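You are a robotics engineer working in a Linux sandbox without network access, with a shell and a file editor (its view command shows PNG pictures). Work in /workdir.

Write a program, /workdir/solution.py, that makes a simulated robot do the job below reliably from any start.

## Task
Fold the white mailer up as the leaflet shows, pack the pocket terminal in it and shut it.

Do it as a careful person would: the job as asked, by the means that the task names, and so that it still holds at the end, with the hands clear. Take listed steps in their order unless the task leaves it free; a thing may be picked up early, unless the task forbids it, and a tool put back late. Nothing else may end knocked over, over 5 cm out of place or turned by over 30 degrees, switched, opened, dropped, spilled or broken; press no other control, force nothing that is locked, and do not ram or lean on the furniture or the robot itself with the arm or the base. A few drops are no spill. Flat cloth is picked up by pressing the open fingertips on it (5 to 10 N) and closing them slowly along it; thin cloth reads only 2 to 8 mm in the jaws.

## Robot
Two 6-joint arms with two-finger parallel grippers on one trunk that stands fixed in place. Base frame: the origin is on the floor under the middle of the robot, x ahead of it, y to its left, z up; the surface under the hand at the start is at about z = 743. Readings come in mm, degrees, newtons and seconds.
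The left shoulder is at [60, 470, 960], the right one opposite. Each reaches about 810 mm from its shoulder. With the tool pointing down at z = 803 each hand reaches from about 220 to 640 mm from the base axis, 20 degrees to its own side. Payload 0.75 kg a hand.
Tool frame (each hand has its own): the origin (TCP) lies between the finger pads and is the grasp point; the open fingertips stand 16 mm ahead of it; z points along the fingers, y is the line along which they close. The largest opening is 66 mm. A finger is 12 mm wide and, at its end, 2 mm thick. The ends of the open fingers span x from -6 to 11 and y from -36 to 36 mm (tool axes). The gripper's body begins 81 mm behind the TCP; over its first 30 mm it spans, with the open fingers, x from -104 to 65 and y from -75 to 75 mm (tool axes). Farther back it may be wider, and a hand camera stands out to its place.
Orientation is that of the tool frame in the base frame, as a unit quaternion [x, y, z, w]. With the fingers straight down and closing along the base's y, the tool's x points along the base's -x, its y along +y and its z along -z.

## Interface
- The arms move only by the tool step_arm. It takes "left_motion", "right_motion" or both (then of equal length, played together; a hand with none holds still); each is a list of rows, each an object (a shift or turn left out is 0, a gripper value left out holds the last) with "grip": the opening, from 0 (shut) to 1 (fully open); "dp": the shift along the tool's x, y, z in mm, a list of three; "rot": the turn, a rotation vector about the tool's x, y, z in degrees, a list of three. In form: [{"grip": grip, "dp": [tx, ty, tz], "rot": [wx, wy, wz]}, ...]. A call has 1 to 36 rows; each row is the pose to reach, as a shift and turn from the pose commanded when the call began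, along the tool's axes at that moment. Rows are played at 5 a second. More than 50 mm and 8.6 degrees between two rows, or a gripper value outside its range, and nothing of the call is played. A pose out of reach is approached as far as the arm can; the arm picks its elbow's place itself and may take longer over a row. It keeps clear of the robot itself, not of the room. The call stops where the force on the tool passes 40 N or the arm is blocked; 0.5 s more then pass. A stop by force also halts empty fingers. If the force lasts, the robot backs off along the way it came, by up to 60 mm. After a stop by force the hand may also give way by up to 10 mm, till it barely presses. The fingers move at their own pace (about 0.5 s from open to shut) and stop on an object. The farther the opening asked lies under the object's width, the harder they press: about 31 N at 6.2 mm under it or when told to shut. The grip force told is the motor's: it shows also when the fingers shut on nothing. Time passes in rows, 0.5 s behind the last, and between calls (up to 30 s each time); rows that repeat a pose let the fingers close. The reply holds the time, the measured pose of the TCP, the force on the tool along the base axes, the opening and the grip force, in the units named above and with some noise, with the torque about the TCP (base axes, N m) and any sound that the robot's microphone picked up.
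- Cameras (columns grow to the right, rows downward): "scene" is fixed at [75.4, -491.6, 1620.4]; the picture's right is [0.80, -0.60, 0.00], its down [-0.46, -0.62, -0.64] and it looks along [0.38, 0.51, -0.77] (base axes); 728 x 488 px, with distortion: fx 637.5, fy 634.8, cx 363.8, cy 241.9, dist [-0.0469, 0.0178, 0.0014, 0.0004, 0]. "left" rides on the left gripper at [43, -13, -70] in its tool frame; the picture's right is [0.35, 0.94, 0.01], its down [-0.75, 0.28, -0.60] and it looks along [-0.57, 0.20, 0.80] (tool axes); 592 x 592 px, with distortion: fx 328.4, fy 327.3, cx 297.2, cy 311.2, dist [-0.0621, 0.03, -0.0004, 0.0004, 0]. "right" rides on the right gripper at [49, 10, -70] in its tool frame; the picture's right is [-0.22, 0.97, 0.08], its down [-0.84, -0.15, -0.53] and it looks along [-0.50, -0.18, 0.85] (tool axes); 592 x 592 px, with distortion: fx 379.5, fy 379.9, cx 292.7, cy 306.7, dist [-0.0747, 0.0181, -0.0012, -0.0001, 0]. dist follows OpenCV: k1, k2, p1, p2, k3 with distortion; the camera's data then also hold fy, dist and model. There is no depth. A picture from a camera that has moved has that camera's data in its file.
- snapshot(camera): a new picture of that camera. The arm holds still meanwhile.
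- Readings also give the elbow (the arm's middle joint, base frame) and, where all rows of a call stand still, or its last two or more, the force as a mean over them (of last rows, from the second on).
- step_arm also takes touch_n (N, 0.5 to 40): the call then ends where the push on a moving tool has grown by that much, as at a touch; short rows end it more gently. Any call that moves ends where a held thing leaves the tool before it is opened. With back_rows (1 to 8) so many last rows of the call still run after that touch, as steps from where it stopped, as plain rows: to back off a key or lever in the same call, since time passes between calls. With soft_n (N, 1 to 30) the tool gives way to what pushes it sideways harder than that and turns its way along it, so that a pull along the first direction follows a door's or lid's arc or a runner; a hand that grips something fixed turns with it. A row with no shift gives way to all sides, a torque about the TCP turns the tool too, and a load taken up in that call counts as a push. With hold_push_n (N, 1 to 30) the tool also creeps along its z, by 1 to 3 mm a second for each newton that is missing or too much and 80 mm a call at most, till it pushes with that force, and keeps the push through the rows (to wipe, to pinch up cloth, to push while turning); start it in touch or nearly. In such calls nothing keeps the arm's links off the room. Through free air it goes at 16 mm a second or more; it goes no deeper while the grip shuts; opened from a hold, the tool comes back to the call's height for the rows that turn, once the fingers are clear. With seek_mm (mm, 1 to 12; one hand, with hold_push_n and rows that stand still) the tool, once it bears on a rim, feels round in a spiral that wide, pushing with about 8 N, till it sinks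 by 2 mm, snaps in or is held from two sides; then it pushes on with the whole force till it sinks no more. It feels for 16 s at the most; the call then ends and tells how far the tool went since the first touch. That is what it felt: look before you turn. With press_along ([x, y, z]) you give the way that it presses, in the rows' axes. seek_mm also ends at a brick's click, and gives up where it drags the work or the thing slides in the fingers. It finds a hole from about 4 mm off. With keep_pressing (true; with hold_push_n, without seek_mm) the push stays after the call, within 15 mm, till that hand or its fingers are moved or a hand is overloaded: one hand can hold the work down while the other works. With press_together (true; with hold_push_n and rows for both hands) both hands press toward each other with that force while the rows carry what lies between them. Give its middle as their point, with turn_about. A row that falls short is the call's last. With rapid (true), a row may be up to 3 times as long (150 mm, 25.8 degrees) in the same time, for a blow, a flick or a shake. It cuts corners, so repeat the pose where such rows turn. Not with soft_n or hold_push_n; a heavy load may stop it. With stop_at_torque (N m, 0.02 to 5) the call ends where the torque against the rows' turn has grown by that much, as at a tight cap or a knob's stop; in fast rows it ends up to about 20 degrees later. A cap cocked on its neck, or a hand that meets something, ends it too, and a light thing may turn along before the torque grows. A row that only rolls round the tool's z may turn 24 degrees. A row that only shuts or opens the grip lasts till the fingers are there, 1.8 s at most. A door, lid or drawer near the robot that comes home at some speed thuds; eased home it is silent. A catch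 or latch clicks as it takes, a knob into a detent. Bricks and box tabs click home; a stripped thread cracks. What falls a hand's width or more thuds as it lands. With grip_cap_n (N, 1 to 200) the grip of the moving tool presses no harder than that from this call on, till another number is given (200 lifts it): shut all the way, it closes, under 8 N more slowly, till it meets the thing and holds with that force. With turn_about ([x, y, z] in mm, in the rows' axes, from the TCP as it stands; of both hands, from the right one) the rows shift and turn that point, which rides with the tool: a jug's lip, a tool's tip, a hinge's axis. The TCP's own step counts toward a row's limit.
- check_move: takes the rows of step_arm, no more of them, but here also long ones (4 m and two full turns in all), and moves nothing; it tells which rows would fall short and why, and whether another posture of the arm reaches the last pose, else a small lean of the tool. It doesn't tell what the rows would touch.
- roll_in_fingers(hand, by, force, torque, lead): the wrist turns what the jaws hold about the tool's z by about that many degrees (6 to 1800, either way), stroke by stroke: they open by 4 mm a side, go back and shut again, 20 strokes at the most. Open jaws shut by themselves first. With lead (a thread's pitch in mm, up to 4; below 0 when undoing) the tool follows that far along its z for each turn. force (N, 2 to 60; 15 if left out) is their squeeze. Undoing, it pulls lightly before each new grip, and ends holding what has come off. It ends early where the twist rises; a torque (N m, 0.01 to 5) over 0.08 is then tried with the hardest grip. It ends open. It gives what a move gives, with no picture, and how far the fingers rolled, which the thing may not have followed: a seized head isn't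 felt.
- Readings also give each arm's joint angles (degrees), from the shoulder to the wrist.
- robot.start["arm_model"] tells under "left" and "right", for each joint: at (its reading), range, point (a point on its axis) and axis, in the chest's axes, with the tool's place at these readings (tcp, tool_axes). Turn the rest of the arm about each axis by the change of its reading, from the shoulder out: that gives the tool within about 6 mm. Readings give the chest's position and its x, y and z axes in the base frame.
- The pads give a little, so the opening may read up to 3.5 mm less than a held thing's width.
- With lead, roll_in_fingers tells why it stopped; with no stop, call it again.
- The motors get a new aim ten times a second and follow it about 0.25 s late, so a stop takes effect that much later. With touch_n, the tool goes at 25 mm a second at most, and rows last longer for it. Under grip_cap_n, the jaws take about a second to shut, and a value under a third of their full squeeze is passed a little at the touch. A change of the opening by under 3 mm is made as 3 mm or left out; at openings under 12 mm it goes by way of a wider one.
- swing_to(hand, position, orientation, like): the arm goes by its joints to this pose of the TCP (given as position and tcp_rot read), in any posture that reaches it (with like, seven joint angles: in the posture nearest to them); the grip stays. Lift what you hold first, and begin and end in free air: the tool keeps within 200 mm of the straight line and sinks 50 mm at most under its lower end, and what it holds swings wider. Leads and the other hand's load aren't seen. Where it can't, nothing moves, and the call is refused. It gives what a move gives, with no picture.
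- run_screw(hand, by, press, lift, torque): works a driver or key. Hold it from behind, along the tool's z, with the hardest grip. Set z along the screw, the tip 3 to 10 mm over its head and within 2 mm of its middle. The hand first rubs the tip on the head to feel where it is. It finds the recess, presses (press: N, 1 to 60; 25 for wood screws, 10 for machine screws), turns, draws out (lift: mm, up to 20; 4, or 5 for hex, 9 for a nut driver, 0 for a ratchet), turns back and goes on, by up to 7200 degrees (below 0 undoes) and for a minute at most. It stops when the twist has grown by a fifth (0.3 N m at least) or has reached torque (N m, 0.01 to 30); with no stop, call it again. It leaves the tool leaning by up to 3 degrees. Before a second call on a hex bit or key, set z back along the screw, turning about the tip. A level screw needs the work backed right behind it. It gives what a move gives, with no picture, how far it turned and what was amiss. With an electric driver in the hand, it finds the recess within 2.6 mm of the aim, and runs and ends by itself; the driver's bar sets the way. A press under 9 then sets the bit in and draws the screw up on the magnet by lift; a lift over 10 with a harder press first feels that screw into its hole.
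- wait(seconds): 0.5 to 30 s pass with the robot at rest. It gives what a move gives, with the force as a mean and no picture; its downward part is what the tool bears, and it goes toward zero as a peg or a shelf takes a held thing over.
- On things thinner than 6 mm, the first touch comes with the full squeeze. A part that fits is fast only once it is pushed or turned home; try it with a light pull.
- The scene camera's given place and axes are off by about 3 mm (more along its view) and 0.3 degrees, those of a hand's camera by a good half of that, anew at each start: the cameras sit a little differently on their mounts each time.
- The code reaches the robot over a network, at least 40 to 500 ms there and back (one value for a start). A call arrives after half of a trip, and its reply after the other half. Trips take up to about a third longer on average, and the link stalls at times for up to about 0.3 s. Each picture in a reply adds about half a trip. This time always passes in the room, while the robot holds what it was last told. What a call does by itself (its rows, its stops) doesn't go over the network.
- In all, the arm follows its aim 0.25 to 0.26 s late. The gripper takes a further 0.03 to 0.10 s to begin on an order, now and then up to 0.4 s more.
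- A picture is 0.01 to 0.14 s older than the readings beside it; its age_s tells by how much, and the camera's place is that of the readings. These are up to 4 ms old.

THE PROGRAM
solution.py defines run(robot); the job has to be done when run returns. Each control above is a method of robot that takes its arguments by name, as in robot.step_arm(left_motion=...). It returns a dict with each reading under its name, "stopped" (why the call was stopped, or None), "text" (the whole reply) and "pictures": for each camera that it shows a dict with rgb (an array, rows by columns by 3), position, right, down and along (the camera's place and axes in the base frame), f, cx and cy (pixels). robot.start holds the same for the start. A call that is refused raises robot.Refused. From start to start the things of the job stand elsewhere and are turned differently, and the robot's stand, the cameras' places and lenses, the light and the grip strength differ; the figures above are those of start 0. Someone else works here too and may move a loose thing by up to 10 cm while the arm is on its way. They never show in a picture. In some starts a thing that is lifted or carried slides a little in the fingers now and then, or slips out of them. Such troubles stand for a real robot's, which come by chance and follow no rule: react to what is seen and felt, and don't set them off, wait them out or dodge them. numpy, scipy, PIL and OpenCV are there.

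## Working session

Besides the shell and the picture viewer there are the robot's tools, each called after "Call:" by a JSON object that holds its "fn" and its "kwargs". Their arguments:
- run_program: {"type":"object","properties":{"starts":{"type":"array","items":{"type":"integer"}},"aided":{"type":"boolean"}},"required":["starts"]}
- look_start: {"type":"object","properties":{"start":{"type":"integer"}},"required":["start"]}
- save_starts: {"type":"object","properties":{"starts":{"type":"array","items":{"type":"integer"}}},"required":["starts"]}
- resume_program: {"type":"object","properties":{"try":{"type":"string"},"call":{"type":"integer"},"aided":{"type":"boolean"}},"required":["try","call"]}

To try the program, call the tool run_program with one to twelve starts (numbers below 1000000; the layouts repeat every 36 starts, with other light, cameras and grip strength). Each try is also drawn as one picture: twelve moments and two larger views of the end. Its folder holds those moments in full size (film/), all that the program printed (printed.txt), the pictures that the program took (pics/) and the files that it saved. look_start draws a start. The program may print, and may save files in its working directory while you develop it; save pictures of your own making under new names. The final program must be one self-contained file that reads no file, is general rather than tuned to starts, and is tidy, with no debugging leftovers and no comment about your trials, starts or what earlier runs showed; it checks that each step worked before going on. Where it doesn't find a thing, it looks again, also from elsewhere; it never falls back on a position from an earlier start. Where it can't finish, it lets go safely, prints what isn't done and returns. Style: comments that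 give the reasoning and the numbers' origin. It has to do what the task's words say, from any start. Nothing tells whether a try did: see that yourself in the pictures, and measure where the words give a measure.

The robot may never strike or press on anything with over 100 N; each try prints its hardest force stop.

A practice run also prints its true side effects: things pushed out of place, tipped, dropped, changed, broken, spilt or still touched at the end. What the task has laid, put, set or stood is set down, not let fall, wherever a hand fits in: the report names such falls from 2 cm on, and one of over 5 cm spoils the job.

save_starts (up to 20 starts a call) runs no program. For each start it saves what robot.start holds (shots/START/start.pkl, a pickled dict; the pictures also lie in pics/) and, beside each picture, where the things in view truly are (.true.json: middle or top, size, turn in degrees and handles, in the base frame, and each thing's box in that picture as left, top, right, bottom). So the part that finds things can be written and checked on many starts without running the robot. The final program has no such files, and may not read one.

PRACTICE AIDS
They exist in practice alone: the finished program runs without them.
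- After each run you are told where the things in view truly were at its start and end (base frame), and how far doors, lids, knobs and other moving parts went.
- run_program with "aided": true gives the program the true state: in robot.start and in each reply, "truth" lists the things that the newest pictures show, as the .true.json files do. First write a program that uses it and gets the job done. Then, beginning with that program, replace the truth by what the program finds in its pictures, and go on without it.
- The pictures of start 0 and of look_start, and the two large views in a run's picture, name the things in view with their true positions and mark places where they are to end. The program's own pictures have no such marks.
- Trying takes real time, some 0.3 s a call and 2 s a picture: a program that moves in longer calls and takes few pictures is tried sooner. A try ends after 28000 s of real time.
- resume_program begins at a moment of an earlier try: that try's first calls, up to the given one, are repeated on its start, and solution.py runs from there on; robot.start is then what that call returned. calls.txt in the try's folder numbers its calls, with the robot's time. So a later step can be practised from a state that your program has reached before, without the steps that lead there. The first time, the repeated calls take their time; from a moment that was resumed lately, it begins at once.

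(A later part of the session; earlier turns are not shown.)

View /workdir/pics/ends.png

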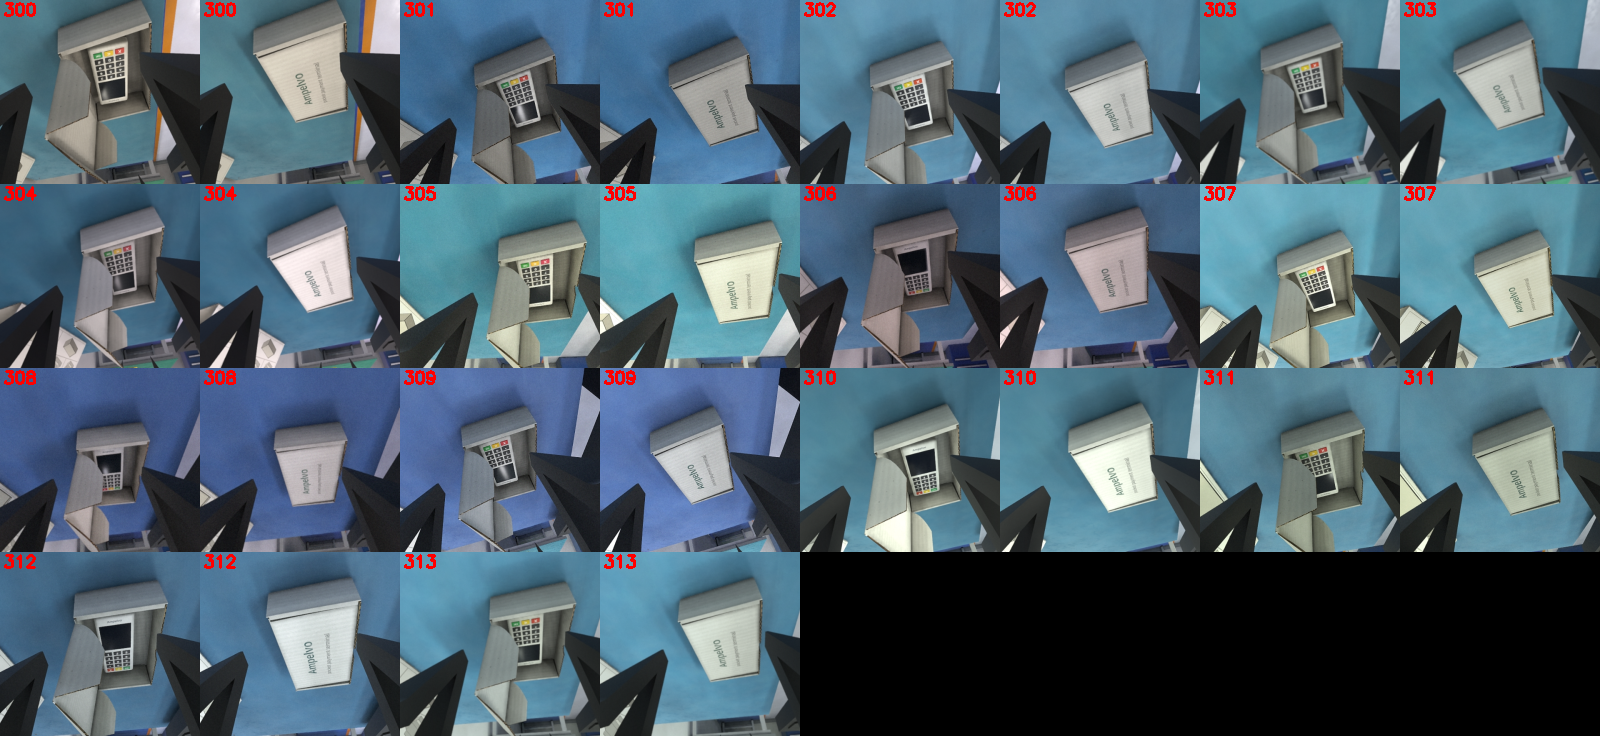

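View /workdir/pics/m.png

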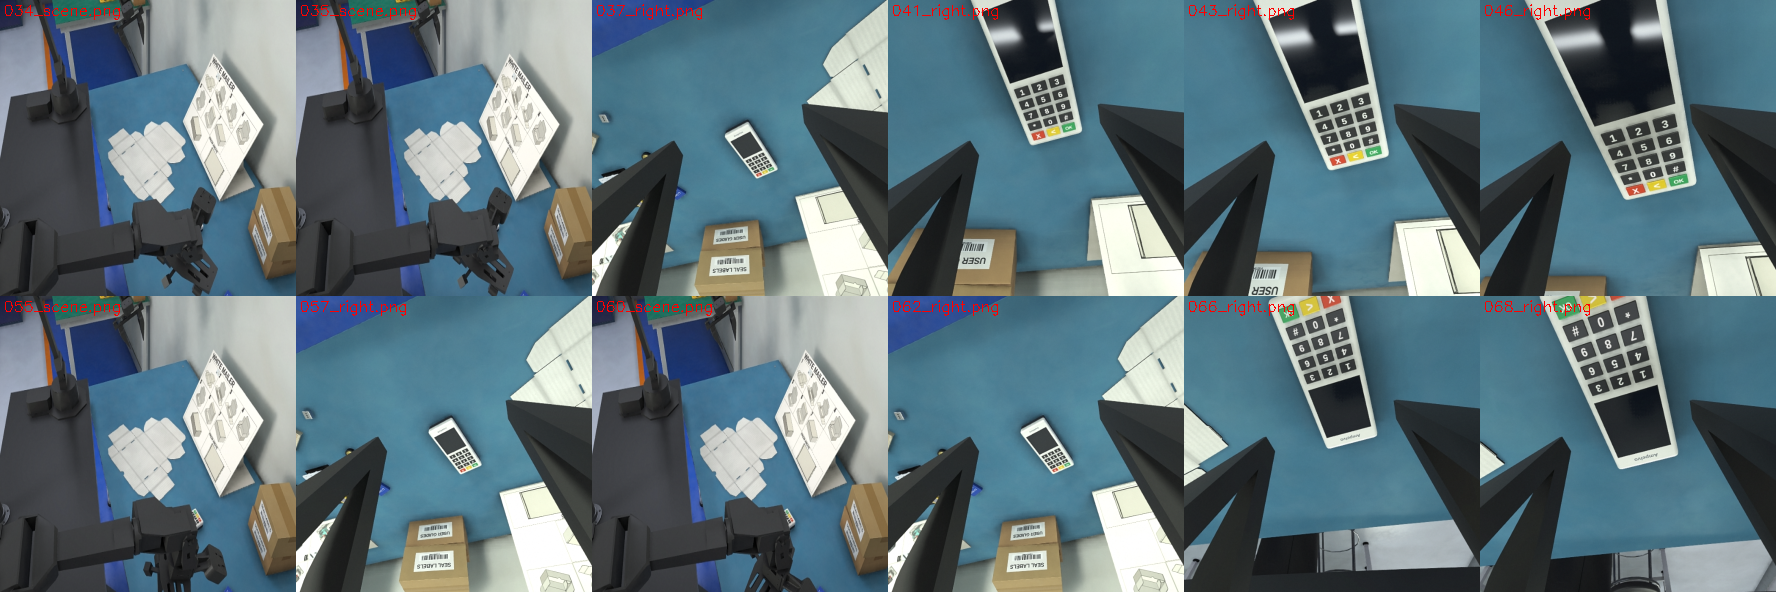

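```bash
cd /workdir && cat src/c_vision.py; cat dev/s.py; cat runs/092_start310/pics/046_right.json
```

```text
# ------------------------------------------------------------------------------------ vision

class Viewpoint:
    """Where a camera was for one picture, by the readings of its arm."""

    def __init__(self, picture, arm):
        self.arm, self.q = arm, arm.q
        axes = np.array([picture['right'], picture['down'], picture['along']], float).T
        self.mount = inverse(arm.tool(arm.q)) @ pose(Rotation.from_matrix(axes).as_matrix(),
                                                     picture['position'])

    def __call__(self, error=None):
        """The camera's true pose, given the errors of those readings."""
        error = self.arm.error if error is None else error
        return self.arm.true_tool(self.q, error) @ self.mount @ nudge(error[-6:])


class View:
    """One picture with its camera, and its pixels sorted into card, table and dark things."""

    def __init__(self, picture, arm):
        self.lens, self.camera = picture, Viewpoint(picture, arm)
        # White things are always in view, and they are the reddest: they set exposure and cast.
        rgb = cv2.GaussianBlur(np.asarray(picture['rgb'], np.float32), (0, 0), .8)
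        red = rgb[..., 0]
        self.rgb = rgb / np.median(rgb[red >= np.percentile(red, 90)], axis=0)
        self.red = self.rgb[..., 0]
        # The table is green to blue, the robot nearly black.
        self.table = self.rgb[..., 1:].max(-1) * .85 - self.red > .07
        self.card = (self.red > .45) & ~self.table
        dark = (~self.card & ~self.table).astype(np.uint8)
        self.dark = cv2.dilate(cv2.erode(dark, disc(3)), disc(7)) > 0

    @cached_property
    def edges(self):
        """For each of eight directions, how near each pixel is to an edge that runs so (0 to 1)."""
        smooth = cv2.GaussianBlur(self.red, (0, 0), .6) * 125  # slopes in thousandths of white
        across, down = cv2.Sobel(smooth, -1, 1, 0), cv2.Sobel(smooth, -1, 0, 1)
        running, reach = atan2(across, -down), 3.5 if self.camera.q is None else 6
        nearness = np.zeros((8, *smooth.shape), np.float32)
        for slope, worth in ((22, .75), (50, 1)):  # faint edges may be the card's ribs
            found = cv2.Canny(np.int16(across), np.int16(down), slope * .6, slope, L2gradient=True)
            for k, layer in enumerate(nearness):
                others = (found == 0) | (abs(wrap(2 * running - 45 * k)) > 45)
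                distance = cv2.distanceTransform(np.uint8(others), cv2.DIST_L2, 3)
                np.maximum(layer, worth * (1 - distance / reach), out=layer)
        return np.moveaxis(nearness, 0, -1)

    def pixels(self, points, camera=None):
        """Columns and rows of points; those beside or behind the lens get a pixel far outside."""
        local = apply(inverse(self.camera() if camera is None else camera), points)
        depth = np.maximum(local[..., 2], 1)
        x, y = local[..., 0] / depth, local[..., 1] / depth
        k1, k2, p1, p2, k3 = self.lens['dist']
        r = x * x + y * y
        radial = 1 + r * (k1 + r * (k2 + r * k3))
        column = self.lens['f'] * (x * radial + 2 * p1 * x * y + p2 * (r + 2 * x * x))
        row = self.lens['fy'] * (y * radial + p1 * (r + 2 * y * y) + 2 * p2 * x * y)
        pixels = np.stack([column + self.lens['cx'], row + self.lens['cy']], -1)
        return np.where(((r < 2.5) & (depth > 1))[..., None], pixels, -999.)

    def from_above(self, image, points):
        """An image of this view, resampled on a grid of points; it is 0 where it has none."""
        return cv2.remap(image.astype(np.float32), self.pixels(points).astype(np.float32), None,
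                         cv2.INTER_LINEAR)

    def bare(self, points):
        """Which points of a grid show the table's very tint; other blue things are 0.05 off it."""
        table = self.from_above(cv2.erode(self.table.astype(np.uint8), disc(2)), points) > .99
        sight = self.camera()[:3, 3] - points  # a grazing one misplaces small things by their size
        table &= sight[..., 2] > sin(27) * np.linalg.norm(sight, axis=-1)
        if not table.any():
            return table
        rgb = self.from_above(self.rgb, points)
        tint = rgb / (rgb.sum(-1, keepdims=True) + 1e-6)
        return table & (np.linalg.norm(tint - np.median(tint[table], axis=0), axis=-1) < .03)


def disc(radius):
    return cv2.getStructuringElement(cv2.MORPH_ELLIPSE, (2 * radius + 1, 2 * radius + 1))


def lookup(image, pixels, beyond=0, *layer):
    column, row = np.rint(pixels[..., 0]).astype(int), np.rint(pixels[..., 1]).astype(int)
    inside = (column >= 0) & (row >= 0) & (column < image.shape[1]) & (row < image.shape[0])
    return np.where(inside, image[(row * inside, column * inside, *layer)], beyond)


def best_match(points, scores, yaws):
    """The best of the maps scores(yaw), which lie centred on a grid: score and x, y, yaw."""
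    best = (-np.inf, 0, 0, 0)
    for yaw in yaws:
        scored = scores(yaw)
        _, score, _, (column, row) = cv2.minMaxLoc(scored)
        border = (len(points) - len(scored)) // 2
        best = max(best, (score, *points[row + border, column + border, :2], yaw))
    return best[0], vec(*best[1:])


def slide(image, template):
    return cv2.matchTemplate(image, template.astype(np.float32), cv2.TM_CCORR)


def spot_blank(view, table, yaws=range(-180, 180, 5)):
    """The share of the flat blank that fits in one view, and roughly where that is."""
    around = grid(np.arange(-300, 301, 6), np.arange(-300, 301, 6))
    points = grid(np.arange(-150, 1000, 6), np.arange(-700, 850, 6), table)
    image = view.from_above(np.float32(view.card) - view.table, points)

    def scores(yaw):  # card inside the outline, and table in a band around it
        distance = off_blank(around @ rot(z=yaw))
        inside, band = distance < 0, (distance > 0) & (distance < 25)
        return slide(image, (inside / inside.sum() - band / band.sum()) / 2)
    return best_match(points, scores, yaws)


# A camera's pose in the flat blank's frame, with the matrix that turns an error of that pose into
# standard deviations; `rest` numbers the place where the blank lay.
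Sighting = namedtuple('Sighting', 'viewpoint camera whitener rest')


def sight_blank(view, camera, rest):
    """Fit a camera's pose to the flat blank's rim, beginning at a guess; None if it won't fit."""
    rim, outward = EDGE[RIM] + [0, 0, CARD / 2], EDGE_NORMAL[RIM]
    for reach in (40, 24, 12, 6, 3, 3):  # pixels searched to either side of the expected edge
        pixels = view.pixels(rim, camera)
        along = view.pixels(rim + np.cross(outward, (0, 0, 1)), camera) - pixels
        normal = along[:, ::-1] * [1, -1] / (np.linalg.norm(along, axis=1)[:, None] + 1e-9)
        offsets = np.arange(-reach - 1, reach + 1.1, .5)
        line = pixels[:, None] + normal[:, None] * offsets[:, None]
        red = map_coordinates(view.red, [line[..., 1], line[..., 0]], order=1, cval=np.nan)
        fall = np.nan_to_num(red[:, :-2] - red[:, 2:])
        fall *= lookup(view.table, line[:, 1:-1] + 5 * normal[:, None])
        peak = np.clip(fall.argmax(1), 1, fall.shape[1] - 2)
        before, at, after = (fall[np.arange(len(peak)), peak + k] for k in (-1, 0, 1))
        between = np.clip((before - after) / (before - 2 * at + after - 1e-9) / 2, -1, 1)
        edge = pixels + normal * (offsets[peak + 1] + between / 2)[:, None]
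        found = (at > .06) & ~lookup(view.dark, edge, True)
        if found.sum() < 50:
            return None

        def misses(six):
            miss = view.pixels(rim[found], camera @ nudge(six)) - edge[found]
            return np.r_[(miss * normal[found]).sum(1), six * .002 * reach]
        fit = least_squares(misses, np.zeros(6), loss='cauchy', f_scale=reach / 6)
        camera = camera @ nudge(fit.x)
    if (abs(fit.fun) < 1).sum() < .6 * (~lookup(view.dark, pixels, True)).sum():
        return None
    # Half a pixel for the edges, plus the play of the joints that no calibration takes out.
    spread = np.linalg.inv(fit.jac.T @ fit.jac) * .5 ** 2 + np.diag([.1 ** 2] * 3 + [.4 ** 2] * 3)
    return Sighting(view.camera, camera, np.linalg.inv(np.linalg.cholesky(spread)), rest)


def calibrate(arms, sightings, table):
    """Fit the arms' errors to all sightings; gives the blank's last place and the table's height.

    The readings are off by several degrees, which is 10 to 20 mm at the fingertips. The blank is
    a large flat target of known shape, so a few views in different postures bring that to 1 mm.
    """
    places = {s.rest: place_of(s.viewpoint() @ inverse(s.camera)) for s in sightings}
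    guess = [arm.error for arm in arms] + list(places.values()) + [[table]]
    cuts = np.cumsum([len(part) for part in guess])

    def misses(values):
        parts = dict(zip(arms + list(places), np.split(values, cuts)))
        return np.concatenate(
            [parts[arm] / arm.ERROR_SIZE for arm in arms]
            + [s.whitener @ difference(planar(*parts[s.rest], values[-1]) @ s.camera,
                                       s.viewpoint(parts[s.viewpoint.arm])) for s in sightings])

    fit = least_squares(misses, np.concatenate(guess), x_scale='jac', ftol=1e-3)
    if abs(fit.fun).max() > 12:
        raise Setback('the views of the blank disagree')
    for arm, error in zip(arms, np.split(fit.x, cuts)):
        arm.error = error
    return fit.x[-4:-1], fit.x[-1]


def crowding(pixels, lengths, reach=8.):
    """How many edges run through each of these pixels; each stands for a piece of that length."""
    pairs = KDTree(pixels).query_pairs(reach, output_type='ndarray')
    this, other = np.r_[pairs, pairs[:, ::-1]].T
    overlap = 1 - np.linalg.norm(pixels[this] - pixels[other], axis=1) / reach
    nearby = lengths + np.bincount(this, overlap * lengths[other], len(pixels))
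    return np.maximum(nearby / reach, 1)


def agreement(mailer, views, places, fold):
    """How well the mailer so folded fits the views, at each place: in all, and for its length.

    An edge in plain sight gains where the picture has one like it, and loses where it has none;
    edges that fall together count as one. A face loses under the table, or where table shows.
    """
    frames, places = mailer.panel_frames(fold), np.atleast_2d(places)
    middle = planar(*places.mean(0), mailer.table)
    edge, face = folded(frames, EDGE, EDGE_PANEL), folded(frames, FACE, FACE_PANEL)
    onward = folded(frames, EDGE + np.cross(EDGE_NORMAL, (0, 0, EDGE_SPACING)), EDGE_PANEL)
    shows = ~EDGE_IS_CREASE | (abs(vec(0, *fold.values()))[EDGE_PANEL] > 25)
    matched, length, bare = 0, 1, 3 * (face[:, 2] < -3).sum()
    for view in views:
        camera = view.camera()
        local = inverse(middle) @ camera
        seen = shows & unhidden(frames, edge, local[:3, 3])
        here = view.pixels(edge[seen], local)
        across, down = (view.pixels(onward[seen], local) - here).T
        direction = np.rint(atan2(down, across) / 22.5).astype(int) % 8
        piece = np.hypot(across, down)
        edges, faces = (view.pixels(placed(places, points, mailer.table), camera)
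                        for points in (edge[seen], face[::2]))
        weight = (np.minimum(piece / EDGE_SPACING, 1) / crowding(here, piece)
                  * ~lookup(view.dark, edges, True))
        matched = matched + (weight * lookup(view.edges, edges, 0, direction)).sum(1)
        length, bare = length + weight.sum(1), bare + lookup(view.table, faces).sum(1)
    return matched - .35 * length - bare, matched / length


def track(mailer, views, expected):
    """Fit the mailer's place and folds to the views, and tell whether they fit well.

    `expected` holds the angles that some creases have if the last moves did what they should.
    """
    def slid(place, fold, *rounds):
        for step, count in rounds:  # a turn of 0.4 degrees moves the outer panels by 1 mm
            steps = np.array(list(product(range(-count, count + 1), repeat=3))) * step * (1, 1, .4)
            parts = np.array_split(place + steps, 1 + len(steps) // 400)
            scores = np.concatenate([agreement(mailer, views, part, fold)[0] for part in parts])
            place = place + steps[scores.argmax()]
        return place

    def bent(place, fold, name, angles):
        def merit(trial):  # a crease keeps its angle unless the views speak against it
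            change = abs(trial[name] - fold[name])
            return agreement(mailer, views, place, trial)[0][0] - .4 * change ** .5
        return max(({**fold, name: angle} for angle in
                    np.unique(np.clip((fold[name], *angles), *mailer.play[name]))), key=merit)

    def first_fit(share, rounds):
        fold = {name: angle + share * (expected.get(name, angle) - angle)
                for name, angle in mailer.fold.items()}
        place = slid(mailer.place, fold, *rounds, (2, 2))
        for name in expected:
            fold = bent(place, fold, name, np.arange(*mailer.play[name], 4))
        return agreement(mailer, views, place, fold)[0][0], place, fold

    mailer.play = {**dict.fromkeys(expected, (0, 115)), **mailer.play}
    loose = [name for name in mailer.fold if np.ptp(mailer.play.get(name, 0))]
    shares = (1, .5, 0) if expected else (1,)  # the moves may have worked fully, half or not at all
    # Close by first, then as far as someone else may have moved it. A true fit matches 0.7 to 0.9
    # of its edges' length, a false one about half.
    for rounds, least in (([(4, 4)], .66), ([(9, 13), (4, 2)], .55)):
        _, place, fold = max((first_fit(share, rounds) for share in shares), key=itemgetter(0))
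        for changes in (np.arange(-48, 33, 5), (-3, -2, -1, 1, 2, 3)):
            for name in loose:
                fold = bent(place, fold, name, fold[name] + vec(*changes))
            place = slid(place, fold, (1.2, 2), (.4, 2))
        if agreement(mailer, views, place, fold)[1][0] > least:
            mailer.place, mailer.fold = place, fold
            return True
    return False


TERMINAL = vec(140, 58, 27)  # length, width, height


def off_terminal(place, points):
    """How far points lie outside of the footprint of a terminal at this place."""
    return (abs(apply(inverse(planar(*place)), points)[..., :2]) - TERMINAL[:2] / 2).max(-1)


def terminal_face(points):
    """The terminal's face as brightness: white with a dark screen and five rows of three keys."""
    def block(x, y, half_x, half_y):
        return np.clip(.5 - np.maximum(abs(x) - half_x, abs(y) - half_y) / 2, 0, 1)
    x, y = points[..., 0], points[..., 1]
    row, column = np.clip(np.rint((x + 34.7) / 12.15), -2, 2), np.clip(np.rint(y / 15.5), -1, 1)
    return (.4 + .6 * block(x, y, *TERMINAL[:2] / 2) - .85 * block(x - 27, y, 27, 23.5)
            - .7 * block(x + 34.7 - 12.15 * row, y - 15.5 * column, 4.3, 6.5))


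def spot_terminal(view, table):
    """How well the terminal's face correlates with a view (1 at best), and its x, y and yaw."""
    def search(xs, ys, yaws, rise=0.):
        span = np.arange(-78, 78.1, xs[1] - xs[0])
        points, around = grid(xs, ys, table + TERMINAL[2] + rise), grid(span, span)
        shown = np.float32(view.from_above(np.ones_like(view.red), points) > .99)
        image = view.from_above(view.rgb.min(-1) - .4, points) * shown

        def scores(yaw):  # only the part of the face that is in the picture counts
            local = around @ rot(z=yaw)
            inside = (abs(local[..., :2]) < TERMINAL[:2] / 2).all(-1)
            glaring_screen = (abs(local - (27, 0, 0)) < (25, 21, 1)).all(-1)
            weights = inside - .8 * glaring_screen
            face, weights = terminal_face(local), weights / weights.sum()
            share = np.maximum(slide(shown, weights), .01)

            def mean(picture, pattern=1.):
                return slide(picture, pattern * weights) / share
            seen, drawn = mean(image), mean(shown, face)
            # The floor under the picture's variance keeps plain surfaces from matching.
            spread = ((mean(image ** 2) - seen ** 2 + .08 ** 2)
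                      * (mean(shown, face ** 2) - drawn ** 2))
            return (share > .65) * (mean(image, face) - seen * drawn) / np.sqrt(abs(spread) + 1e-6)
        return best_match(points, scores, yaws)

    _, (x, y, yaw) = search(np.arange(100, 850, 3.), np.arange(-650, 700, 3.), range(-180, 180, 6))
    span = np.arange(-86., 87)  # from close by, a few mm in the camera's height spoil the match
    return max((search(x + span, y + span, yaw + np.arange(-4, 5), rise)
                for rise in range(-9, 10, 3)), key=itemgetter(0))
# load the real source as a namespace + helpers for offline work
import glob,pickle,json,sys,os,time
exec(''.join(open(f).read() for f in sorted(glob.glob('/workdir/src/*.py'))))
sys.path.insert(0,'/workdir/dev')
from mont import mont
np.set_printoptions(precision=1, suppress=True, linewidth=200)
def start(s): return pickle.load(open(f'/workdir/shots/{s}/start.pkl','rb'))
def truth(s):
    T={}
    for c in ['scene','left','right']:
        for t in json.load(open(f'/workdir/shots/{s}/pics/000_{c}.true.json'))['things']: T[t['name'].replace('white mailer ','')]=t
    return T
def show(ims,cols=3,w=480):
    if os.path.exists('/workdir/pics/m.png'): os.remove('/workdir/pics/m.png')
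    mont(ims,'/workdir/pics/m.png',cols,w)
def rundir(p): return sorted(glob.glob('/workdir/runs/*'))[-1] if p=='-' else sorted(glob.glob(f'/workdir/runs/{p}*'))[0]
import io,traceback
exec(open('/workdir/dev/tail.py').read().split('OFFSET=')[0])
def load(p):
    "views of a run: list of (log number, View, truth dict, job state at that time)"
    log=pickle.load(open(rundir(p)+'/log.pkl','rb'));out=[]
    for i,l in enumerate(log):
        for c,pic in l['r'].get('pictures',{}).items():
            j=_loads(l['state']);arm={'left':j.rig.arms[-1],'right':j.rig.arms[1],'scene':getattr(j.rig,'stand',None) or Stand()}[c]
            out.append((i+1,lambda pic=pic,arm=arm:View({**pic,'rgb':cv2.imdecode(pic['rgb'],1)},arm),{t['name'].replace('white mailer ',''):t for t in l['r'].get('truth',[])},j,l['where']))
    return out
{"position": [476.5, -141.3, 862.4], "right": [-0.0332, 0.9994, 0.0135], "down": [0.8131, 0.0192, 0.5817], "along": [0.5811, 0.0304, -0.8133], "f": 383.8, "cx": 309.9, "cy": 289.6, "fy": 383.2, "dist": [-0.0046, 0.0139, -0.0004, 0.0007, 0], "model": "radial", "age_s": 0.036}
```

```bash
cd /workdir && cat src/e_hand.py
```

```text
# --------------------------------------------------------------------------- what a hand does

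WALL_Y, WALL_HEIGHT = 56., 53.  # the long walls' creases, and the lid's crease above the table
EAR_X, WING_X, LID_DEPTH = 93.4, 87.6, 109.6  # the creases of the ears, the wings and the flap
UP, OUT, IN = vec(0, 0, 1), vec(1, 0, 0), vec(-1, 0, 0)
TO_FRONT, TO_BACK = vec(0, -1, 0), vec(0, 1, 0)


def crease_force(angle, lever, rest=0.):
    """The push to hold a long crease: 3.5 N mm a degree; it keeps 55 % of its deepest fold."""
    return 3.5 * np.clip(angle - rest, 0, .45 * angle + 5) / lever


def wall_axes(end, angle):
    """The directions up along a long wall, and square to it towards the inside."""
    return vec(0, end * cos(angle), sin(angle)), vec(0, -end * sin(angle), cos(angle))


class Hand:
    """One hand's moves, in the mailer's frame as the right hand makes them; the left mirrors them.

    Each move begins with a swing to a place beside the mailer and, unless it holds something, ends
    at one. The leans keep the gripper's body off the standing panels and the table.
    """

    def __init__(self, side, job):
        self.side, self.job = side, job
        self.rig, self.arm, self.mailer = job.rig, job.rig.arms[side], job.mailer
        self.rise = 0.  # how much higher this hand feels the table than the cameras see it

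    def aim(self, at, wrist, camera, opening=OPEN, finger=None, force=(0, 0, 0), rows=1):
        """`wrist` and `camera` are the directions in which these stand from the fingertips.

        With `finger`, `at` is meant for the pad of the finger that stands in that direction.
        """
        mirror = vec(self.side, 1, 1)
        z, camera = -unit(wrist) * mirror, camera * mirror
        x = unit(camera - (camera @ z) * z)
        y, at = np.cross(z, x), vec(*at) * mirror
        if finger is not None:
            at -= y * np.sign(y @ (finger * mirror)) * opening / 2
        frame = self.mailer.frame @ shift(0, 0, self.rise)
        return Aim(frame @ pose(np.array([x, y, z]).T, at), opening,
                   frame[:3, :3] @ (force * mirror), rows)

    def poke(self, at, tilt, towards, roll, force=(0, 0, 0), rows=2):
        """An aim for shut fingers; the camera is underneath, then rolled about the fingers."""
        wrist = lean(tilt, towards)
        camera = rot(*wrist * roll) @ lean(tilt + 90, towards)
        return self.aim(at, wrist, camera, 0, None, force, rows)

    def beside(self, aim, x=0., y=0., z=0., **changes):
        return moved(aim, *self.mailer.frame[:3, :3] @ vec(x * self.side, y, z), **changes)

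    def with_mailer_at(self, place, aim):
        """The aim as it would be if the mailer lay at another place."""
        motion = planar(*place, self.mailer.table) @ inverse(self.mailer.frame)
        return aim._replace(pose=motion @ aim.pose, force=motion[:3, :3] @ aim.force)

    def tip(self):
        """Where the fingertips are, by the arm's readings."""
        return apply(inverse(self.mailer.frame), self.arm.tip()[:3, 3]) * (self.side, 1, 1)

    def move(self, *aims):
        self.rig.move(self.arm, aims)

    def advance(self, *aims):
        """Move, and check that nothing has held the hand back; in free air it misses by 5 mm."""
        self.move(*aims)
        if np.linalg.norm((self.arm.tip() - aims[-1].pose)[:3, 3]) > 9:
            raise Setback(f'something is in the way of the {self.arm.name} hand')

    def follow(self, aims, rest):
        """Play aims one by one and make up for what the soft arm misses; then play the rest."""
        extra, most = np.zeros(3), vec(15, 15, 4)
        for aim in aims:
            self.move(aim._replace(pose=shift(*extra) @ aim.pose))
            extra = np.clip(extra + .7 * (aim.pose - self.arm.tip())[:3, 3], -most, most)
        self.move(*[aim._replace(pose=shift(*extra) @ aim.pose) for aim in rest])

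    def check_pinch(self):
        if self.arm.width < .4:  # the jaws read 1 mm on the card
            raise Setback(f'the {self.arm.name} hand has missed the card')

    def swing(self, *aims):
        """Go by the joints to the first aim, in a posture that also serves for the others."""
        arm = self.arm
        q = arm.posture(aims)
        if q is None:
            raise Setback(f'a place is out of the {arm.name} arm\'s reach')
        gaps = [self.job.headroom(arm.hull(row)) for row in np.linspace(arm.planned, q, 12)]
        if min(gaps) >= min(gaps[0], gaps[-1], 40) - 10:
            with suppress(Refusal):
                return self.rig.turn_joints(arm, q)
        self.rig.park(arm)  # on the direct way the hand would dip, so turn it aloft
        self.rig.turn_joints(arm, np.r_[arm.PARKED, q[3:]])
        self.rig.turn_joints(arm, q)

    def perform(self, *parts, pause=0.):
        """Swing to the first aim and play the rest, resting between the parts."""
        self.swing(*[aim for part in parts for aim in part])
        jaws_ready = abs(parts[0][0].opening - self.arm.aim.opening) < 25
        self.move(parts[0][0]._replace(rows=0 if jaws_ready else 3), *parts[0][1:])
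        for part in parts[1:]:
            self.rig.call('wait', seconds=pause)
            self.move(*part)

    def view(self, target, wrist=lean(20), camera=OUT, distance=210.):
        """A picture of a point of the table (base frame), from as near as the arm reaches."""
        aim = self.with_mailer_at((*target[:2], WORK_YAW), self.aim((0, 0, 0), wrist, camera))
        # The clear part of the picture is centred 24 degrees off the fingers, away from the camera.
        aim = aim._replace(pose=aim.pose @ shift(.44 * distance - 5, 0, -distance))
        for _ in range(15):
            if self.arm.posture([aim], margin=8) is None:
                aim = moved(aim, *40 * unit((350, -300 * self.side) - aim.pose[:2, 3]))
        if abs(difference(self.arm.aim.pose, aim.pose)).max() > 8:
            self.swing(aim)
        if self.arm.aim.opening < OPEN:
            self.move(aim._replace(rows=3))
        return self.rig.picture(self.arm)

    def withdraw(self):
        """Let go and back out along the fingers, then upwards, as far as the arm can."""
        here = moved(self.arm.aim, rows=3)
        if self.job.headroom(self.arm.hull(self.arm.q)) > 40:
            return
        ajar = here._replace(opening=min(OPEN, max(self.arm.width + 8, 24)))
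        back = ajar._replace(pose=shift(0, 0, 15) @ here.pose @ shift(0, 0, -60),
                             opening=max(ajar.opening, 45))
        for aim in (ajar, back, self.beside(back, 50, 0, 50), self.beside(back, 120, 0, 90)):
            try:
                self.move(aim)
            except Setback as setback:
                print(f'while the {self.arm.name} hand withdrew, {setback}')

    # ---- moving and holding the mailer

    def feel_table(self, aim):
        """Press on the table with an aim that should just touch it; in touch it reads 0.7 mm."""
        self.move(aim._replace(force=-7 * UP, rows=5))
        self.rise = np.clip(self.rise + (self.arm.tip() - aim.pose)[2, 3] - .7, -9, 9)

    def push(self, push, places):
        """Slide the flat blank through the places, with shut fingertips on the table at its rim."""
        point, inward = push.point * (self.side, 1, 1), push.inward * (self.side, 1, 1)
        way = apply(planar(*places[0]), push.point) - apply(planar(*self.mailer.place), push.point)

        def route(tilt, camera):
            def at(gap, z, force=0., rows=1):
                return self.aim(point - (gap + 5) * inward + (z + 5 * sin(tilt)) * UP,
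                                cos(tilt) * UP + sin(tilt) * inward, camera, 0,
                                force=-force * UP, rows=rows)

            return [at(9, 110), at(9, 15, rows=4), at(9, 0, 3, 3),
                    *[self.with_mailer_at(place, at(0, 0, 3)) for place in places],
                    *[self.with_mailer_at(places[-1], aim)
                      for aim in (at(6, 0, rows=2), at(10, 15), at(10, 110))]]

        # The soft arm digs fingertips in unless they trail; from a ratio of about 1 on they jam.
        leans = ((0, -.2), (12, -.2), (22, .3), (32, .67), (22, .67), (12, .67))
        for (tilt, most), camera in product(leans, (-inward, inward)):
            aloft, near, down, *_ = aims = route(tilt, camera)
            if (self.arm.posture(aims) is not None
                    and self.arm.digging(self.arm.joints(down.pose), way) < most):
                self.swing(*aims)
                self.move(aloft._replace(rows=3), near)
                self.feel_table(down)
                return self.move(*route(tilt, camera)[1:])
        raise Setback(f'the {self.arm.name} arm has no posture for the push')

    def hold_down(self, x, y, force, opening, wrist):
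        """Press lightly, then add what the reading lacks: the joints' friction adds up to 8 N."""
        press = self.aim((x, y, 4.5), wrist, wrist - UP, opening, force=-10 * UP, rows=3)
        self.perform([self.beside(press, max(0, 170 - x), 0, 110), moved(press, z=60),
                      moved(press, z=12), moved(press, rows=2), press])
        self.move(press._replace(force=-np.clip(10 + force - self.arm.force[2], 10, force) * UP))

    def hold_floor(self):
        """Press on the floor hard enough that the other hand's 16 N on an ear don't shift it."""
        self.hold_down(30, max(0, 272 - self.mailer.place[0]), 22, 30, lean(20))

    def hold_behind_front_wall(self):
        """Press nearly in line with the push on the front wall, which then can't turn it all."""
        self.hold_down(16, 28, 18, 20, lean(31, -10))

    def hold_side_flap(self, force):
        """Press on the flat inner wall; the spread fingers keep the mailer from turning."""
        self.hold_down(162, 0, force, OPEN, lean(25))

    def lift_off(self):
        here = self.arm.aim
        self.move(moved(here, z=10, rows=2), moved(here, z=65),
                  self.beside(here, 190 - self.tip()[0], 0, 110))

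    def at_front_wall(self, angle, up, opening, rows=1):
        point = vec(42, -WALL_Y, 1) + up * wall_axes(FRONT, angle)[0]
        return self.aim(point, lean(35), IN, opening, rows=rows)

    def grip_front_wall(self):
        """Take the front wall from above, which also stands it upright."""
        at, angle = self.at_front_wall, self.mailer.fold['wall', FRONT]
        wide = 30 + abs(90 - angle) / 2
        over = moved(at(angle, 36, wide), z=36)
        self.perform([self.beside(over, 140, 0, 60), over, at(angle, 28, wide, 3),
                      at((angle + 90) / 2, 26, 22), at(90, 26, 12), at(90, 26, 0, 3)])
        self.check_pinch()

    def release_front_wall(self):
        """Follow the wall as it springs back, or it would push the light mailer away."""
        at, angle = self.at_front_wall, min(self.mailer.fold['wall', FRONT] + 4, 88)
        wide = 35 + (90 - angle) / 2
        over = moved(at(angle, 36, wide), z=36)
        self.move(at(89, 26, 12), at((angle + 90) / 2, 26, 22, 2), at(angle, 28, wide, 2), over,
                  self.beside(over, 140, 0, 70, opening=OPEN))
        self.mailer.fold['wall', FRONT] = angle

    def carry_mailer(self, place):
        """Bring the gripped mailer to a place, just clear of the table."""
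        here, there = self.arm.aim, self.with_mailer_at(place, self.arm.aim)
        step = abs(difference(self.mailer.frame, planar(*place, self.mailer.table)))
        if step[2] > 2.5 or step.max() > 7:
            self.move(moved(here, z=5), moved(there, z=5, rows=6), moved(there, rows=2))
            self.mailer.place = vec(*place)

    # ---- the long walls and their ears

    def lift_ear(self, end):
        """Bend a flat ear up by its edge: pushed with 16 N, the edge sticks to the pad."""
        def at(x, z, force=(0, 0, 0), rows=1):
            return self.aim((x, 76 * end, z), lean(6), TO_FRONT, finger=OUT, force=force, rows=rows)

        edge = EAR_X + 52
        self.perform([at(190, 120), at(edge + 7, 15)])
        self.feel_table(at(edge + 7, 0))  # the pad has to be right on it to meet the thin edge
        self.move(at(edge + 7, 0, (0, 0, -4), 2), at(edge, 0, (-16, 0, -4), 3),
                  at(edge, 0, (-16, 0, 4), 5),
                  *[at(EAR_X + 52 * cos(a), 52 * sin(a), (-13 * cos(a), 0, -6.5 * sin(a)))
                    for a in (30, 48)], at(150, 45, rows=2), at(190, 110))

    def at_wall(self, end, x, angle, slope, sweep, opening=OPEN, up=38., rows=2):
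        """The lower pad under a wall; the hand slopes out of the wall's plane and sweeps in it."""
        along, inward = wall_axes(end, angle)
        wrist = cos(slope) * (cos(sweep) * OUT + sin(sweep) * along) + sin(slope) * inward
        force = crease_force(angle, up) * (inward + IN / 2) if opening else -4 * UP
        camera = (sin(sweep) * OUT - cos(sweep) * along) * end
        return self.aim(vec(x, WALL_Y * end, 1) + up * along, wrist, camera, opening, -inward,
                        force, rows)

    def raise_wall(self, end, holder, place):
        """Slide a finger under the lifted ear, lever the wall up, pinch it and fold it over.

        A fingertip that rubs forward on the table jams, and one that lifts the ear over 5 mm from
        its crease only folds the ear. So it goes in aloft, and slides down the ear to the crease.
        """
        at = partial(self.at_wall, end)

        def flat(x, up, z, rows=1, lifting=0.):
            return moved(at(x, 0, 40, 0, up=up), z=z, rows=rows, force=lifting * UP)

        levering = {BACK: ((84, 17, 34, 4), (82, 30, 28, 10), (80, 45, 18, 18), (80, 60, 0, 29)),
                    FRONT: ((84, 17, 38, 3), (80, 30, 35, 10), (78, 45, 28, 20), (78, 60, 17, 32),
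                            (78, 76, 0, 45))}[end]
        x, angle, *grip = levering[-1]
        if self.mailer.fold['wall', end] < 35:
            entry = [flat(190, 24, 80), flat(158, 24, 15), flat(155, 24, 4.5, 3),
                     flat(130, 30, 4.8, 3)]
            route = [flat(112, 41, 6, 2, 1), flat(96, 41, 5, 3), flat(87, 41, 0, 5, -2),
                     at(85, 5, 39, 0, up=41, rows=4)]
        else:  # there is room under the wall already
            entry = [moved(at(190, *levering[0][1:]), z=80), moved(at(165, *levering[0][1:]))]
            route = []
        route += [*[at(*row, rows=3) for row in levering],
                  *[at(x, angle, *grip, opening, rows=1) for opening in (55, 44, 33, 22, 12)],
                  at(x, angle, *grip, 0, rows=3)]
        # Beyond 116 degrees the pinching finger would meet the floor.
        folding = [at(x, 116, *grip, 0, rows=10), at(x, max(angle, 66), *grip, 0, rows=6)]
        self.swing(*entry, *route, *folding)
        self.advance(*entry)
        self.move(*route)
        self.check_pinch()
        holder.lift_off()
        self.move(*folding)
        self.carry_mailer(place)
        ajar = moved(self.arm.aim, opening=50, rows=3)
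        self.move(ajar, self.beside(ajar, 85, 0, 20), self.beside(ajar, 130, 0, 80, opening=OPEN))
< truncated lines 288-304 >
... pause=2)

    def crease_back_wall(self, deepest):
        """Push the raised wall far over from behind the lid, and ease it back."""
        rest = max(self.mailer.fold['wall', BACK], 40)
        # By the wall's angle: the fingertips' x and height on the wall, and the hand's lean and
        # azimuth. They keep the hand behind the lid and within the arm's reach. The fingers begin
        # under the wing: from the notch below it they would meet its edge and bend it back.
        table = np.array(((45, 116, 92, 70, 18), (70, 100, 84, 64, 33), (90, 70, 73, 59, 41),
                          (125, 70, 66, 50, 45), (160, 70, 64, 40, 50)))

        def at(angle, gap=0.):
            along, inward = wall_axes(BACK, angle)
            x, up, *posture = (np.interp(angle, table[:, 0], column) for column in table.T[1:])
            return self.poke(vec(x, WALL_Y, 0) + up * along - (3 + gap) * inward, *posture, -30,
                             crease_force(angle, up, rest) * inward * (gap == 0))

        before, after = at(min(rest, 75), 20), at(80, 16)
        self.perform([self.beside(before, 120, 0, 70), self.beside(before, 80, 0, 20), before,
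                      *map(at, np.linspace(rest, deepest, 9)[1:])],
                     [at(130), at(115), at(100), at(88, 5), after, self.beside(after, 90, 0, 20),
                      self.beside(after, 150, 0, 80, opening=OPEN)], pause=3)

    @staticmethod
    def behind_ear(end, angle, radius, gap, z):
        """A point outside of an upright wall's ear, and the push that holds the ear there."""
        along = vec(cos(angle), -end * sin(angle), 0)
        inward = vec(-sin(angle), -end * cos(angle), 0)
        force = crease_force(angle, radius) / 2  # its crease is half as stiff as a long one
        return vec(EAR_X, WALL_Y * end, z) + radius * along - gap * inward, force * inward

    def fold_back_ear(self, deepest):
        """Sweep the ear round its crease; the last push is low, so as not to unfold the wall."""
        def at(angle, gap=4.):
            z, tilt = (np.interp(angle, (40, 100), ends) for ends in ((30, 17), (55, 48)))
            point, force = self.behind_ear(BACK, angle, 38, gap, z)
            return self.poke(point + 3 * TO_BACK, tilt, -25, 90, force * (gap == 4))

        # Come square onto the ear from well outside: fingers that meet its edge end-on jam there.
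        before, after = at(0, 42), at(70, 10)
        self.perform([self.beside(before, 100, 0, 80), self.beside(before, 40, 0, 5), before,
                      *map(at, np.linspace(0, deepest, 9))],
                     [at(125), at(100), at(80), after, self.beside(after, 50, 0, 20),
                      self.beside(after, 110, 0, 90)], pause=3)

    def at_front_ear(self, angle, gap=12.):
        """Upright fingers beside a front ear; they are 12 mm thick at the height of its top."""
        point, force = self.behind_ear(FRONT, angle, 34, gap, 28)
        return self.aim(point, lean(12), IN, 0, None, force * (gap == 12), 2)

    def straighten_front_ear(self, deepest):
        at = self.at_front_ear
        before = at(self.mailer.fold['ear', self.side, FRONT], -25)
        self.perform([self.beside(before, 40, 0, 110), moved(before, z=40), before, at(0, -12),
                      at(deepest, -12), at(0, -20), self.beside(at(0, -20), 40, 0, 110)])

    def fold_front_ear(self, deepest):
        at = self.at_front_ear
        before, after = at(-25, 25), at(80, 22)  # creasing the wall has bent its ears back
        self.perform([self.beside(before, 40, 0, 110), moved(before, z=40), before,
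                      *map(at, np.linspace(-25, deepest, 11))],
                     [at(130), at(105), at(85), after, self.beside(after, 50, 0, 110)], pause=2)

    # ---- the side walls

    def raise_side(self, holder):
        """The holder tips the mailer by its front wall, so that fingers get under the side flap."""
        def at(x, z, rows=2):
            return self.aim((x, -8, z), lean(50), TO_FRONT, 0, rows=rows)

        route = [at(250, 110), at(224, 22), at(184, 22, 3), at(168, 48), at(140, 70), at(110, 82),
                 at(85, 85), at(145, 72, 8), at(220, 120)]
        level = holder.arm.aim._replace(rows=4)
        pivot = self.mailer.frame @ shift(-95.8 * self.side, 0, 0)
        self.swing(*route)
        self.move(route[1])
        holder.move(level._replace(
            pose=pivot @ pose(rot(y=-10 * self.side)) @ inverse(pivot) @ level.pose))
        self.move(*route[2:4])
        holder.move(level)
        self.move(*route[4:])

    def at_side(self, x, z, tilt, opening, rows=1, force=(0, 0, 0)):
        return self.aim((x, -8, z), lean(tilt) + .1 * TO_FRONT, TO_BACK, opening, IN, force, rows)

    def roll_side(self):
        """Sweep the inner wall over the ears with the inner finger; the outer one backs it up."""
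        at = self.at_side

        def sweep(a):
            x, tilt = 91 - 38 * cos(a), np.interp(a, (-10, 20, 45, 75), (22, 20, 12, 2))
            span = 96 - x + np.interp(a, (-50, -25, -5), (14, 10, 0))
            return at(x, 53.5 - 38 * sin(a), tilt, span / cos(tilt), force=-3 * UP * (a > -20))

        def behind(a, back=0.):
            return self.aim(vec(96 + 44 * cos(a), -8, 44 * sin(a)) + back * lean(20),
                            lean(20) + .1 * TO_FRONT, TO_BACK, OPEN, OUT, rows=2)

        fold = self.mailer.fold
        if fold['top', self.side] + fold['inner', self.side] < 45:
            # The back of the inner finger stands the straight flap up.
            route = [at(215, 120, 8, 24), at(210, 45, 8, 24, 2), at(185, 45, 8, 24, 2),
                     at(155, 68, 10, 24, 2), at(110, 86, 15, 24, 3), at(85, 90, 22, 24, 2),
                     *map(sweep, range(-50, 76, 10))]
        else:  # it is half rolled already: take it between the jaws
            first = max(fold['outer', self.side] - 14, 7)
            route = [behind(first, 130), behind(first, 40), *map(behind, np.linspace(first, 87, 5)),
                     *map(sweep, range(-20, 76, 10))]
        self.perform(route)
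        if self.tip()[2] > 32:
            raise Setback('something blocks the inner wall')

    def pinching_side(self, tilt, opening=0., rows=5):
        return self.at_side(EAR_X - 17.5 * sin(tilt) - opening / 2, 16, tilt, opening, rows)

    def rock_side(self):
        """Pinch the double wall and lean in: that shears the inner wall down into its slots."""
        self.move(self.pinching_side(5))
        if self.arm.width > 7:  # the tabs are stuck on the floor, and leaning out lifts them
            self.move(self.pinching_side(12))
        self.move(self.pinching_side(-17))
        # Open before leaning back, or the shear would pull the tabs out again.
        self.move(self.arm.aim._replace(opening=16, rows=3), self.pinching_side(5, 16, 3))

    def release_side(self):
        self.move(self.at_side(72, 30, 5, 40, 2), self.at_side(64, 100, 6, OPEN),
                  self.at_side(170, 130, 6, OPEN))

    # ---- the lid

    @staticmethod
    def lid_point(angle, x, up, inward, wall=90.):
        """A point by the lid, which leans forward by `angle`; `wall` is the back wall's angle."""
        along, normal = wall_axes(BACK, 90 + angle)
        crease = vec(x, WALL_Y, 0) + WALL_HEIGHT * wall_axes(BACK, wall)[0]
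        return crease + up * along + inward * normal

    def at_lid(self, angle, tilt, x, up, inward, opening, rows=1, wall=90., force=(0, 0, 0)):
        """The jaws astride the lid's plane, with the front pad `inward` of it."""
        along, normal = wall_axes(BACK, 90 + angle)
        return self.aim(self.lid_point(angle, x, up, inward, wall),
                        cos(tilt) * along + sin(tilt) * OUT, IN, opening, normal, force, rows)

    def bend_lid_back(self, deepest):
        def at(angle, rows, force=0.):
            return self.aim(self.lid_point(angle, 60, 60, 3), lean(45, -25), IN, 0, None,
                            -force * wall_axes(BACK, 90 + angle)[1], rows)

        self.perform([self.beside(at(25, 1), 130, 0, 50), at(25, 1), at(0, 2, 1),
                      *[at(deepest * share / 3, 2, 2) for share in (1, 2, 3)], at(deepest * .4, 10),
                      at(10, 1), self.beside(at(10, 1), 130, 0, 60)])

    def pinch_lid(self, upright, force=(0, 0, 0)):
        """Take the lid by its side and stand it up, on a back wall that is then upright too."""
        def at(angle, wall, opening, rows=1, x=68, up=42, force=(0, 0, 0)):
            return self.at_lid(angle, 62, x, up, opening / 2, opening, rows, wall, force)

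        wall = self.mailer.fold['wall', BACK]
        now = (self.mailer.fold['lid'] + wall - 90, wall)
        standing = [at(*angles, 0, 3, force=force) for angles in np.linspace(now, (upright, 90), 4)]
        self.perform([at(*now, 40, x=190, up=90), at(*now, 40, x=150, up=70), at(*now, 40, 3),
                      at(*now, 20), at(*now, 0, 3), *standing])
        self.check_pinch()
        self.mailer.fold.update({'lid': upright, ('wall', BACK): 90.})

    def hold_back_wall(self):
        """Pull the wall to 92 degrees, where its ears meet the floor, and ease it back to 87."""
        self.pinch_lid(0, force=(0, -1.2, -10))
        holding = self.arm.aim
        self.move(holding._replace(force=self.mailer.frame[:3, :3] @ (0, -6, -15), rows=4))
        goal = self.tip()[1] + WALL_HEIGHT * sin(5)
        self.move(self.beside(holding, 0, goal - WALL_Y, force=holding.force, rows=3))
        for _ in range(5):
            if abs(goal - self.tip()[1]) > 1:
                self.ease_back(.7 * (goal - self.tip()[1]))

    def ease_back(self, y):
        self.move(self.beside(self.arm.aim, 0, y, force=self.arm.aim.force, rows=2))

    def release_lid(self, upright):
        at = partial(self.at_lid, upright, 62)
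        self.move(at(68, 42, 22, 44, 3), at(160, 80, 22, 44), at(200, 110, 22, 44))

    def fold_flap(self, upright, deepest):
        """Sweep the tuck flap round its crease, with the outside of the front finger."""
        at = partial(self.at_lid, upright, 30)

        def sweep(a, rows=1):
            return at(30, LID_DEPTH + 36 * cos(a), 36 * sin(a), 44, rows)

        self.perform([at(150, 210, -16, 44), at(90, 200, -16, 44), at(30, 146, -16, 44, 2),
                      *map(sweep, np.linspace(0, deepest, 9)), sweep(90, 2), sweep(70, 2),
                      sweep(45, 2), at(120, 190, 20, 44, 2), at(190, 180, 20, 44)])

    def at_flap(self, radius, opening, rows=1):
        lid, flap = self.mailer.fold['lid'], self.mailer.fold['flap']
        along, normal = wall_axes(BACK, 90 + lid + flap)
        return self.aim(self.lid_point(lid, 25, LID_DEPTH, 0) + radius * along,
                        cos(55) * along + sin(55) * OUT, OUT, opening, rows=rows)

    def grip_flap(self):
        """Hold the lid by its folded flap, which leaves both wings free."""
        at = self.at_flap
        self.perform([self.beside(at(90, OPEN), 150), at(75, OPEN), at(22, OPEN, 3), at(22, 30),
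                      at(22, 0, 3)])
        self.check_pinch()

    def release_flap(self):
        at = self.at_flap
        self.move(at(22, 50, 3), at(75, 50, 2), self.beside(at(90, OPEN), 150))

    def fold_wing(self):
        """Sweep a wing round its crease and pinch it flat on the lid; it springs back to square."""
        at = partial(self.at_lid, self.mailer.fold['lid'], 66)

        def sweep(a):
            return at(WING_X + 33 * cos(a), 60, 33 * sin(a), 44 if a < 100 else 40 * sin(a), 2)

        # Begin well behind the lid, as the wing may have been bent back.
        self.perform([at(200, 110, -36, 44), at(WING_X + 25, 60, -36, 44, 2),
                      *map(sweep, range(-36, 181, 18)), *map(sweep, (160, 140, 120)),
                      at(68, 60, 42, 48, 2), at(72, 60, 56, OPEN, 2), at(125, 80, 56, OPEN, 3),
                      at(220, 140, 56, OPEN)])

    def crease_lid(self):
        """Press the lid nearly shut from behind, so that it comes to rest half open."""
        def at(angle, force=0.):
            return self.aim(self.lid_point(angle, 25, 85, -3), lean(40, 35), UP, 0, None,
                            force * wall_axes(BACK, 90 + angle)[1])

        behind = at(min(self.mailer.fold['lid'], 0) - 15)
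        self.perform([self.beside(behind, 160, 0, 60), behind,
                      *[at(angle, 1.3) for angle in range(-5, 86, 10)],
                      *map(at, range(75, 20, -10)), self.beside(at(25), 160, 0, 60)])

    def behind_back_wall(self, gap, rows=2):
        return self.aim((35, WALL_Y + gap, 44), lean(52, 36), UP, 0, rows=rows)

    def back_up(self):
        """Stand the fingertips behind the back wall, since the mailer slides under 2 N."""
        at = self.behind_back_wall
        self.perform([self.beside(at(24), 170, 0, 100), self.beside(at(24), 60, 0, 10), at(19),
                      at(4, 3)])

    def leave_back(self):
        self.move(self.behind_back_wall(19), self.beside(self.behind_back_wall(24), 170, 0, 100))

    def tuck_in(self):
        """Bend the flap in with the front finger while the rear one lowers the lid; press it home.

        At 115 degrees the flap's edge passes 12 mm behind the wall, and as far from the terminal.
        """
        rest = self.mailer.fold['lid'], self.mailer.fold['flap']

        def wrist(lid):  # the hand turns with the lid, so that the fingertips don't have to slide
            return lean(15) + sin(max(lid - 58, 0)) * TO_FRONT

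        def on_flap(lid, flap):
            inward = wall_axes(BACK, 90 + lid + flap)[1]
            point = self.lid_point(lid, 0, LID_DEPTH + 28 * cos(flap), 28 * sin(flap)) - inward
            return self.aim(point, wrist(lid), IN, 51, TO_FRONT,
                            .45 * crease_force(flap, 28, rest[1]) * inward, 3)

        def on_lid(lid, turn, down):
            return self.aim(self.lid_point(lid, 0, 55, -2), wrist(turn), IN, OPEN, TO_BACK,
                            -down * UP, 3)

        above = moved(on_flap(*rest), z=30)
        lids, flaps = (56, 58, 58, 58, 58, 63, 69, 75), (65, 85, 100, 110, 115, 115, 115, 112)
        tucking = [*map(on_flap, lids, flaps), on_lid(77, 72, 3), on_lid(84, 64, 5),
                   on_lid(90, 58, 8)]
        leaving = [on_lid(91, 58, 14), on_lid(90, 58, 0), moved(on_lid(90, 58, 0), z=20, rows=4),
                   self.beside(on_lid(90, 58, 0), 170, 0, 115)]
        self.swing(self.beside(above, 170, 0, 20), above, *tucking, *leaving)
        self.move(above, on_flap(*rest))
        self.follow(tucking, leaving)

    # ---- the terminal

    def at_terminal(self, place, style, z, opening, rows=1, back=0.):
        """The jaws across the terminal's width; a style is the way round, a pitch and a roll."""
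        way, pitch, roll = style
        turn = rot(z=way) @ rot(180 + roll) @ rot(y=pitch)
        middle = planar(*place, self.mailer.table + self.rise + z)
        return Aim(middle @ pose(turn) @ shift(0, 0, -back), opening, np.zeros(3), rows)
```

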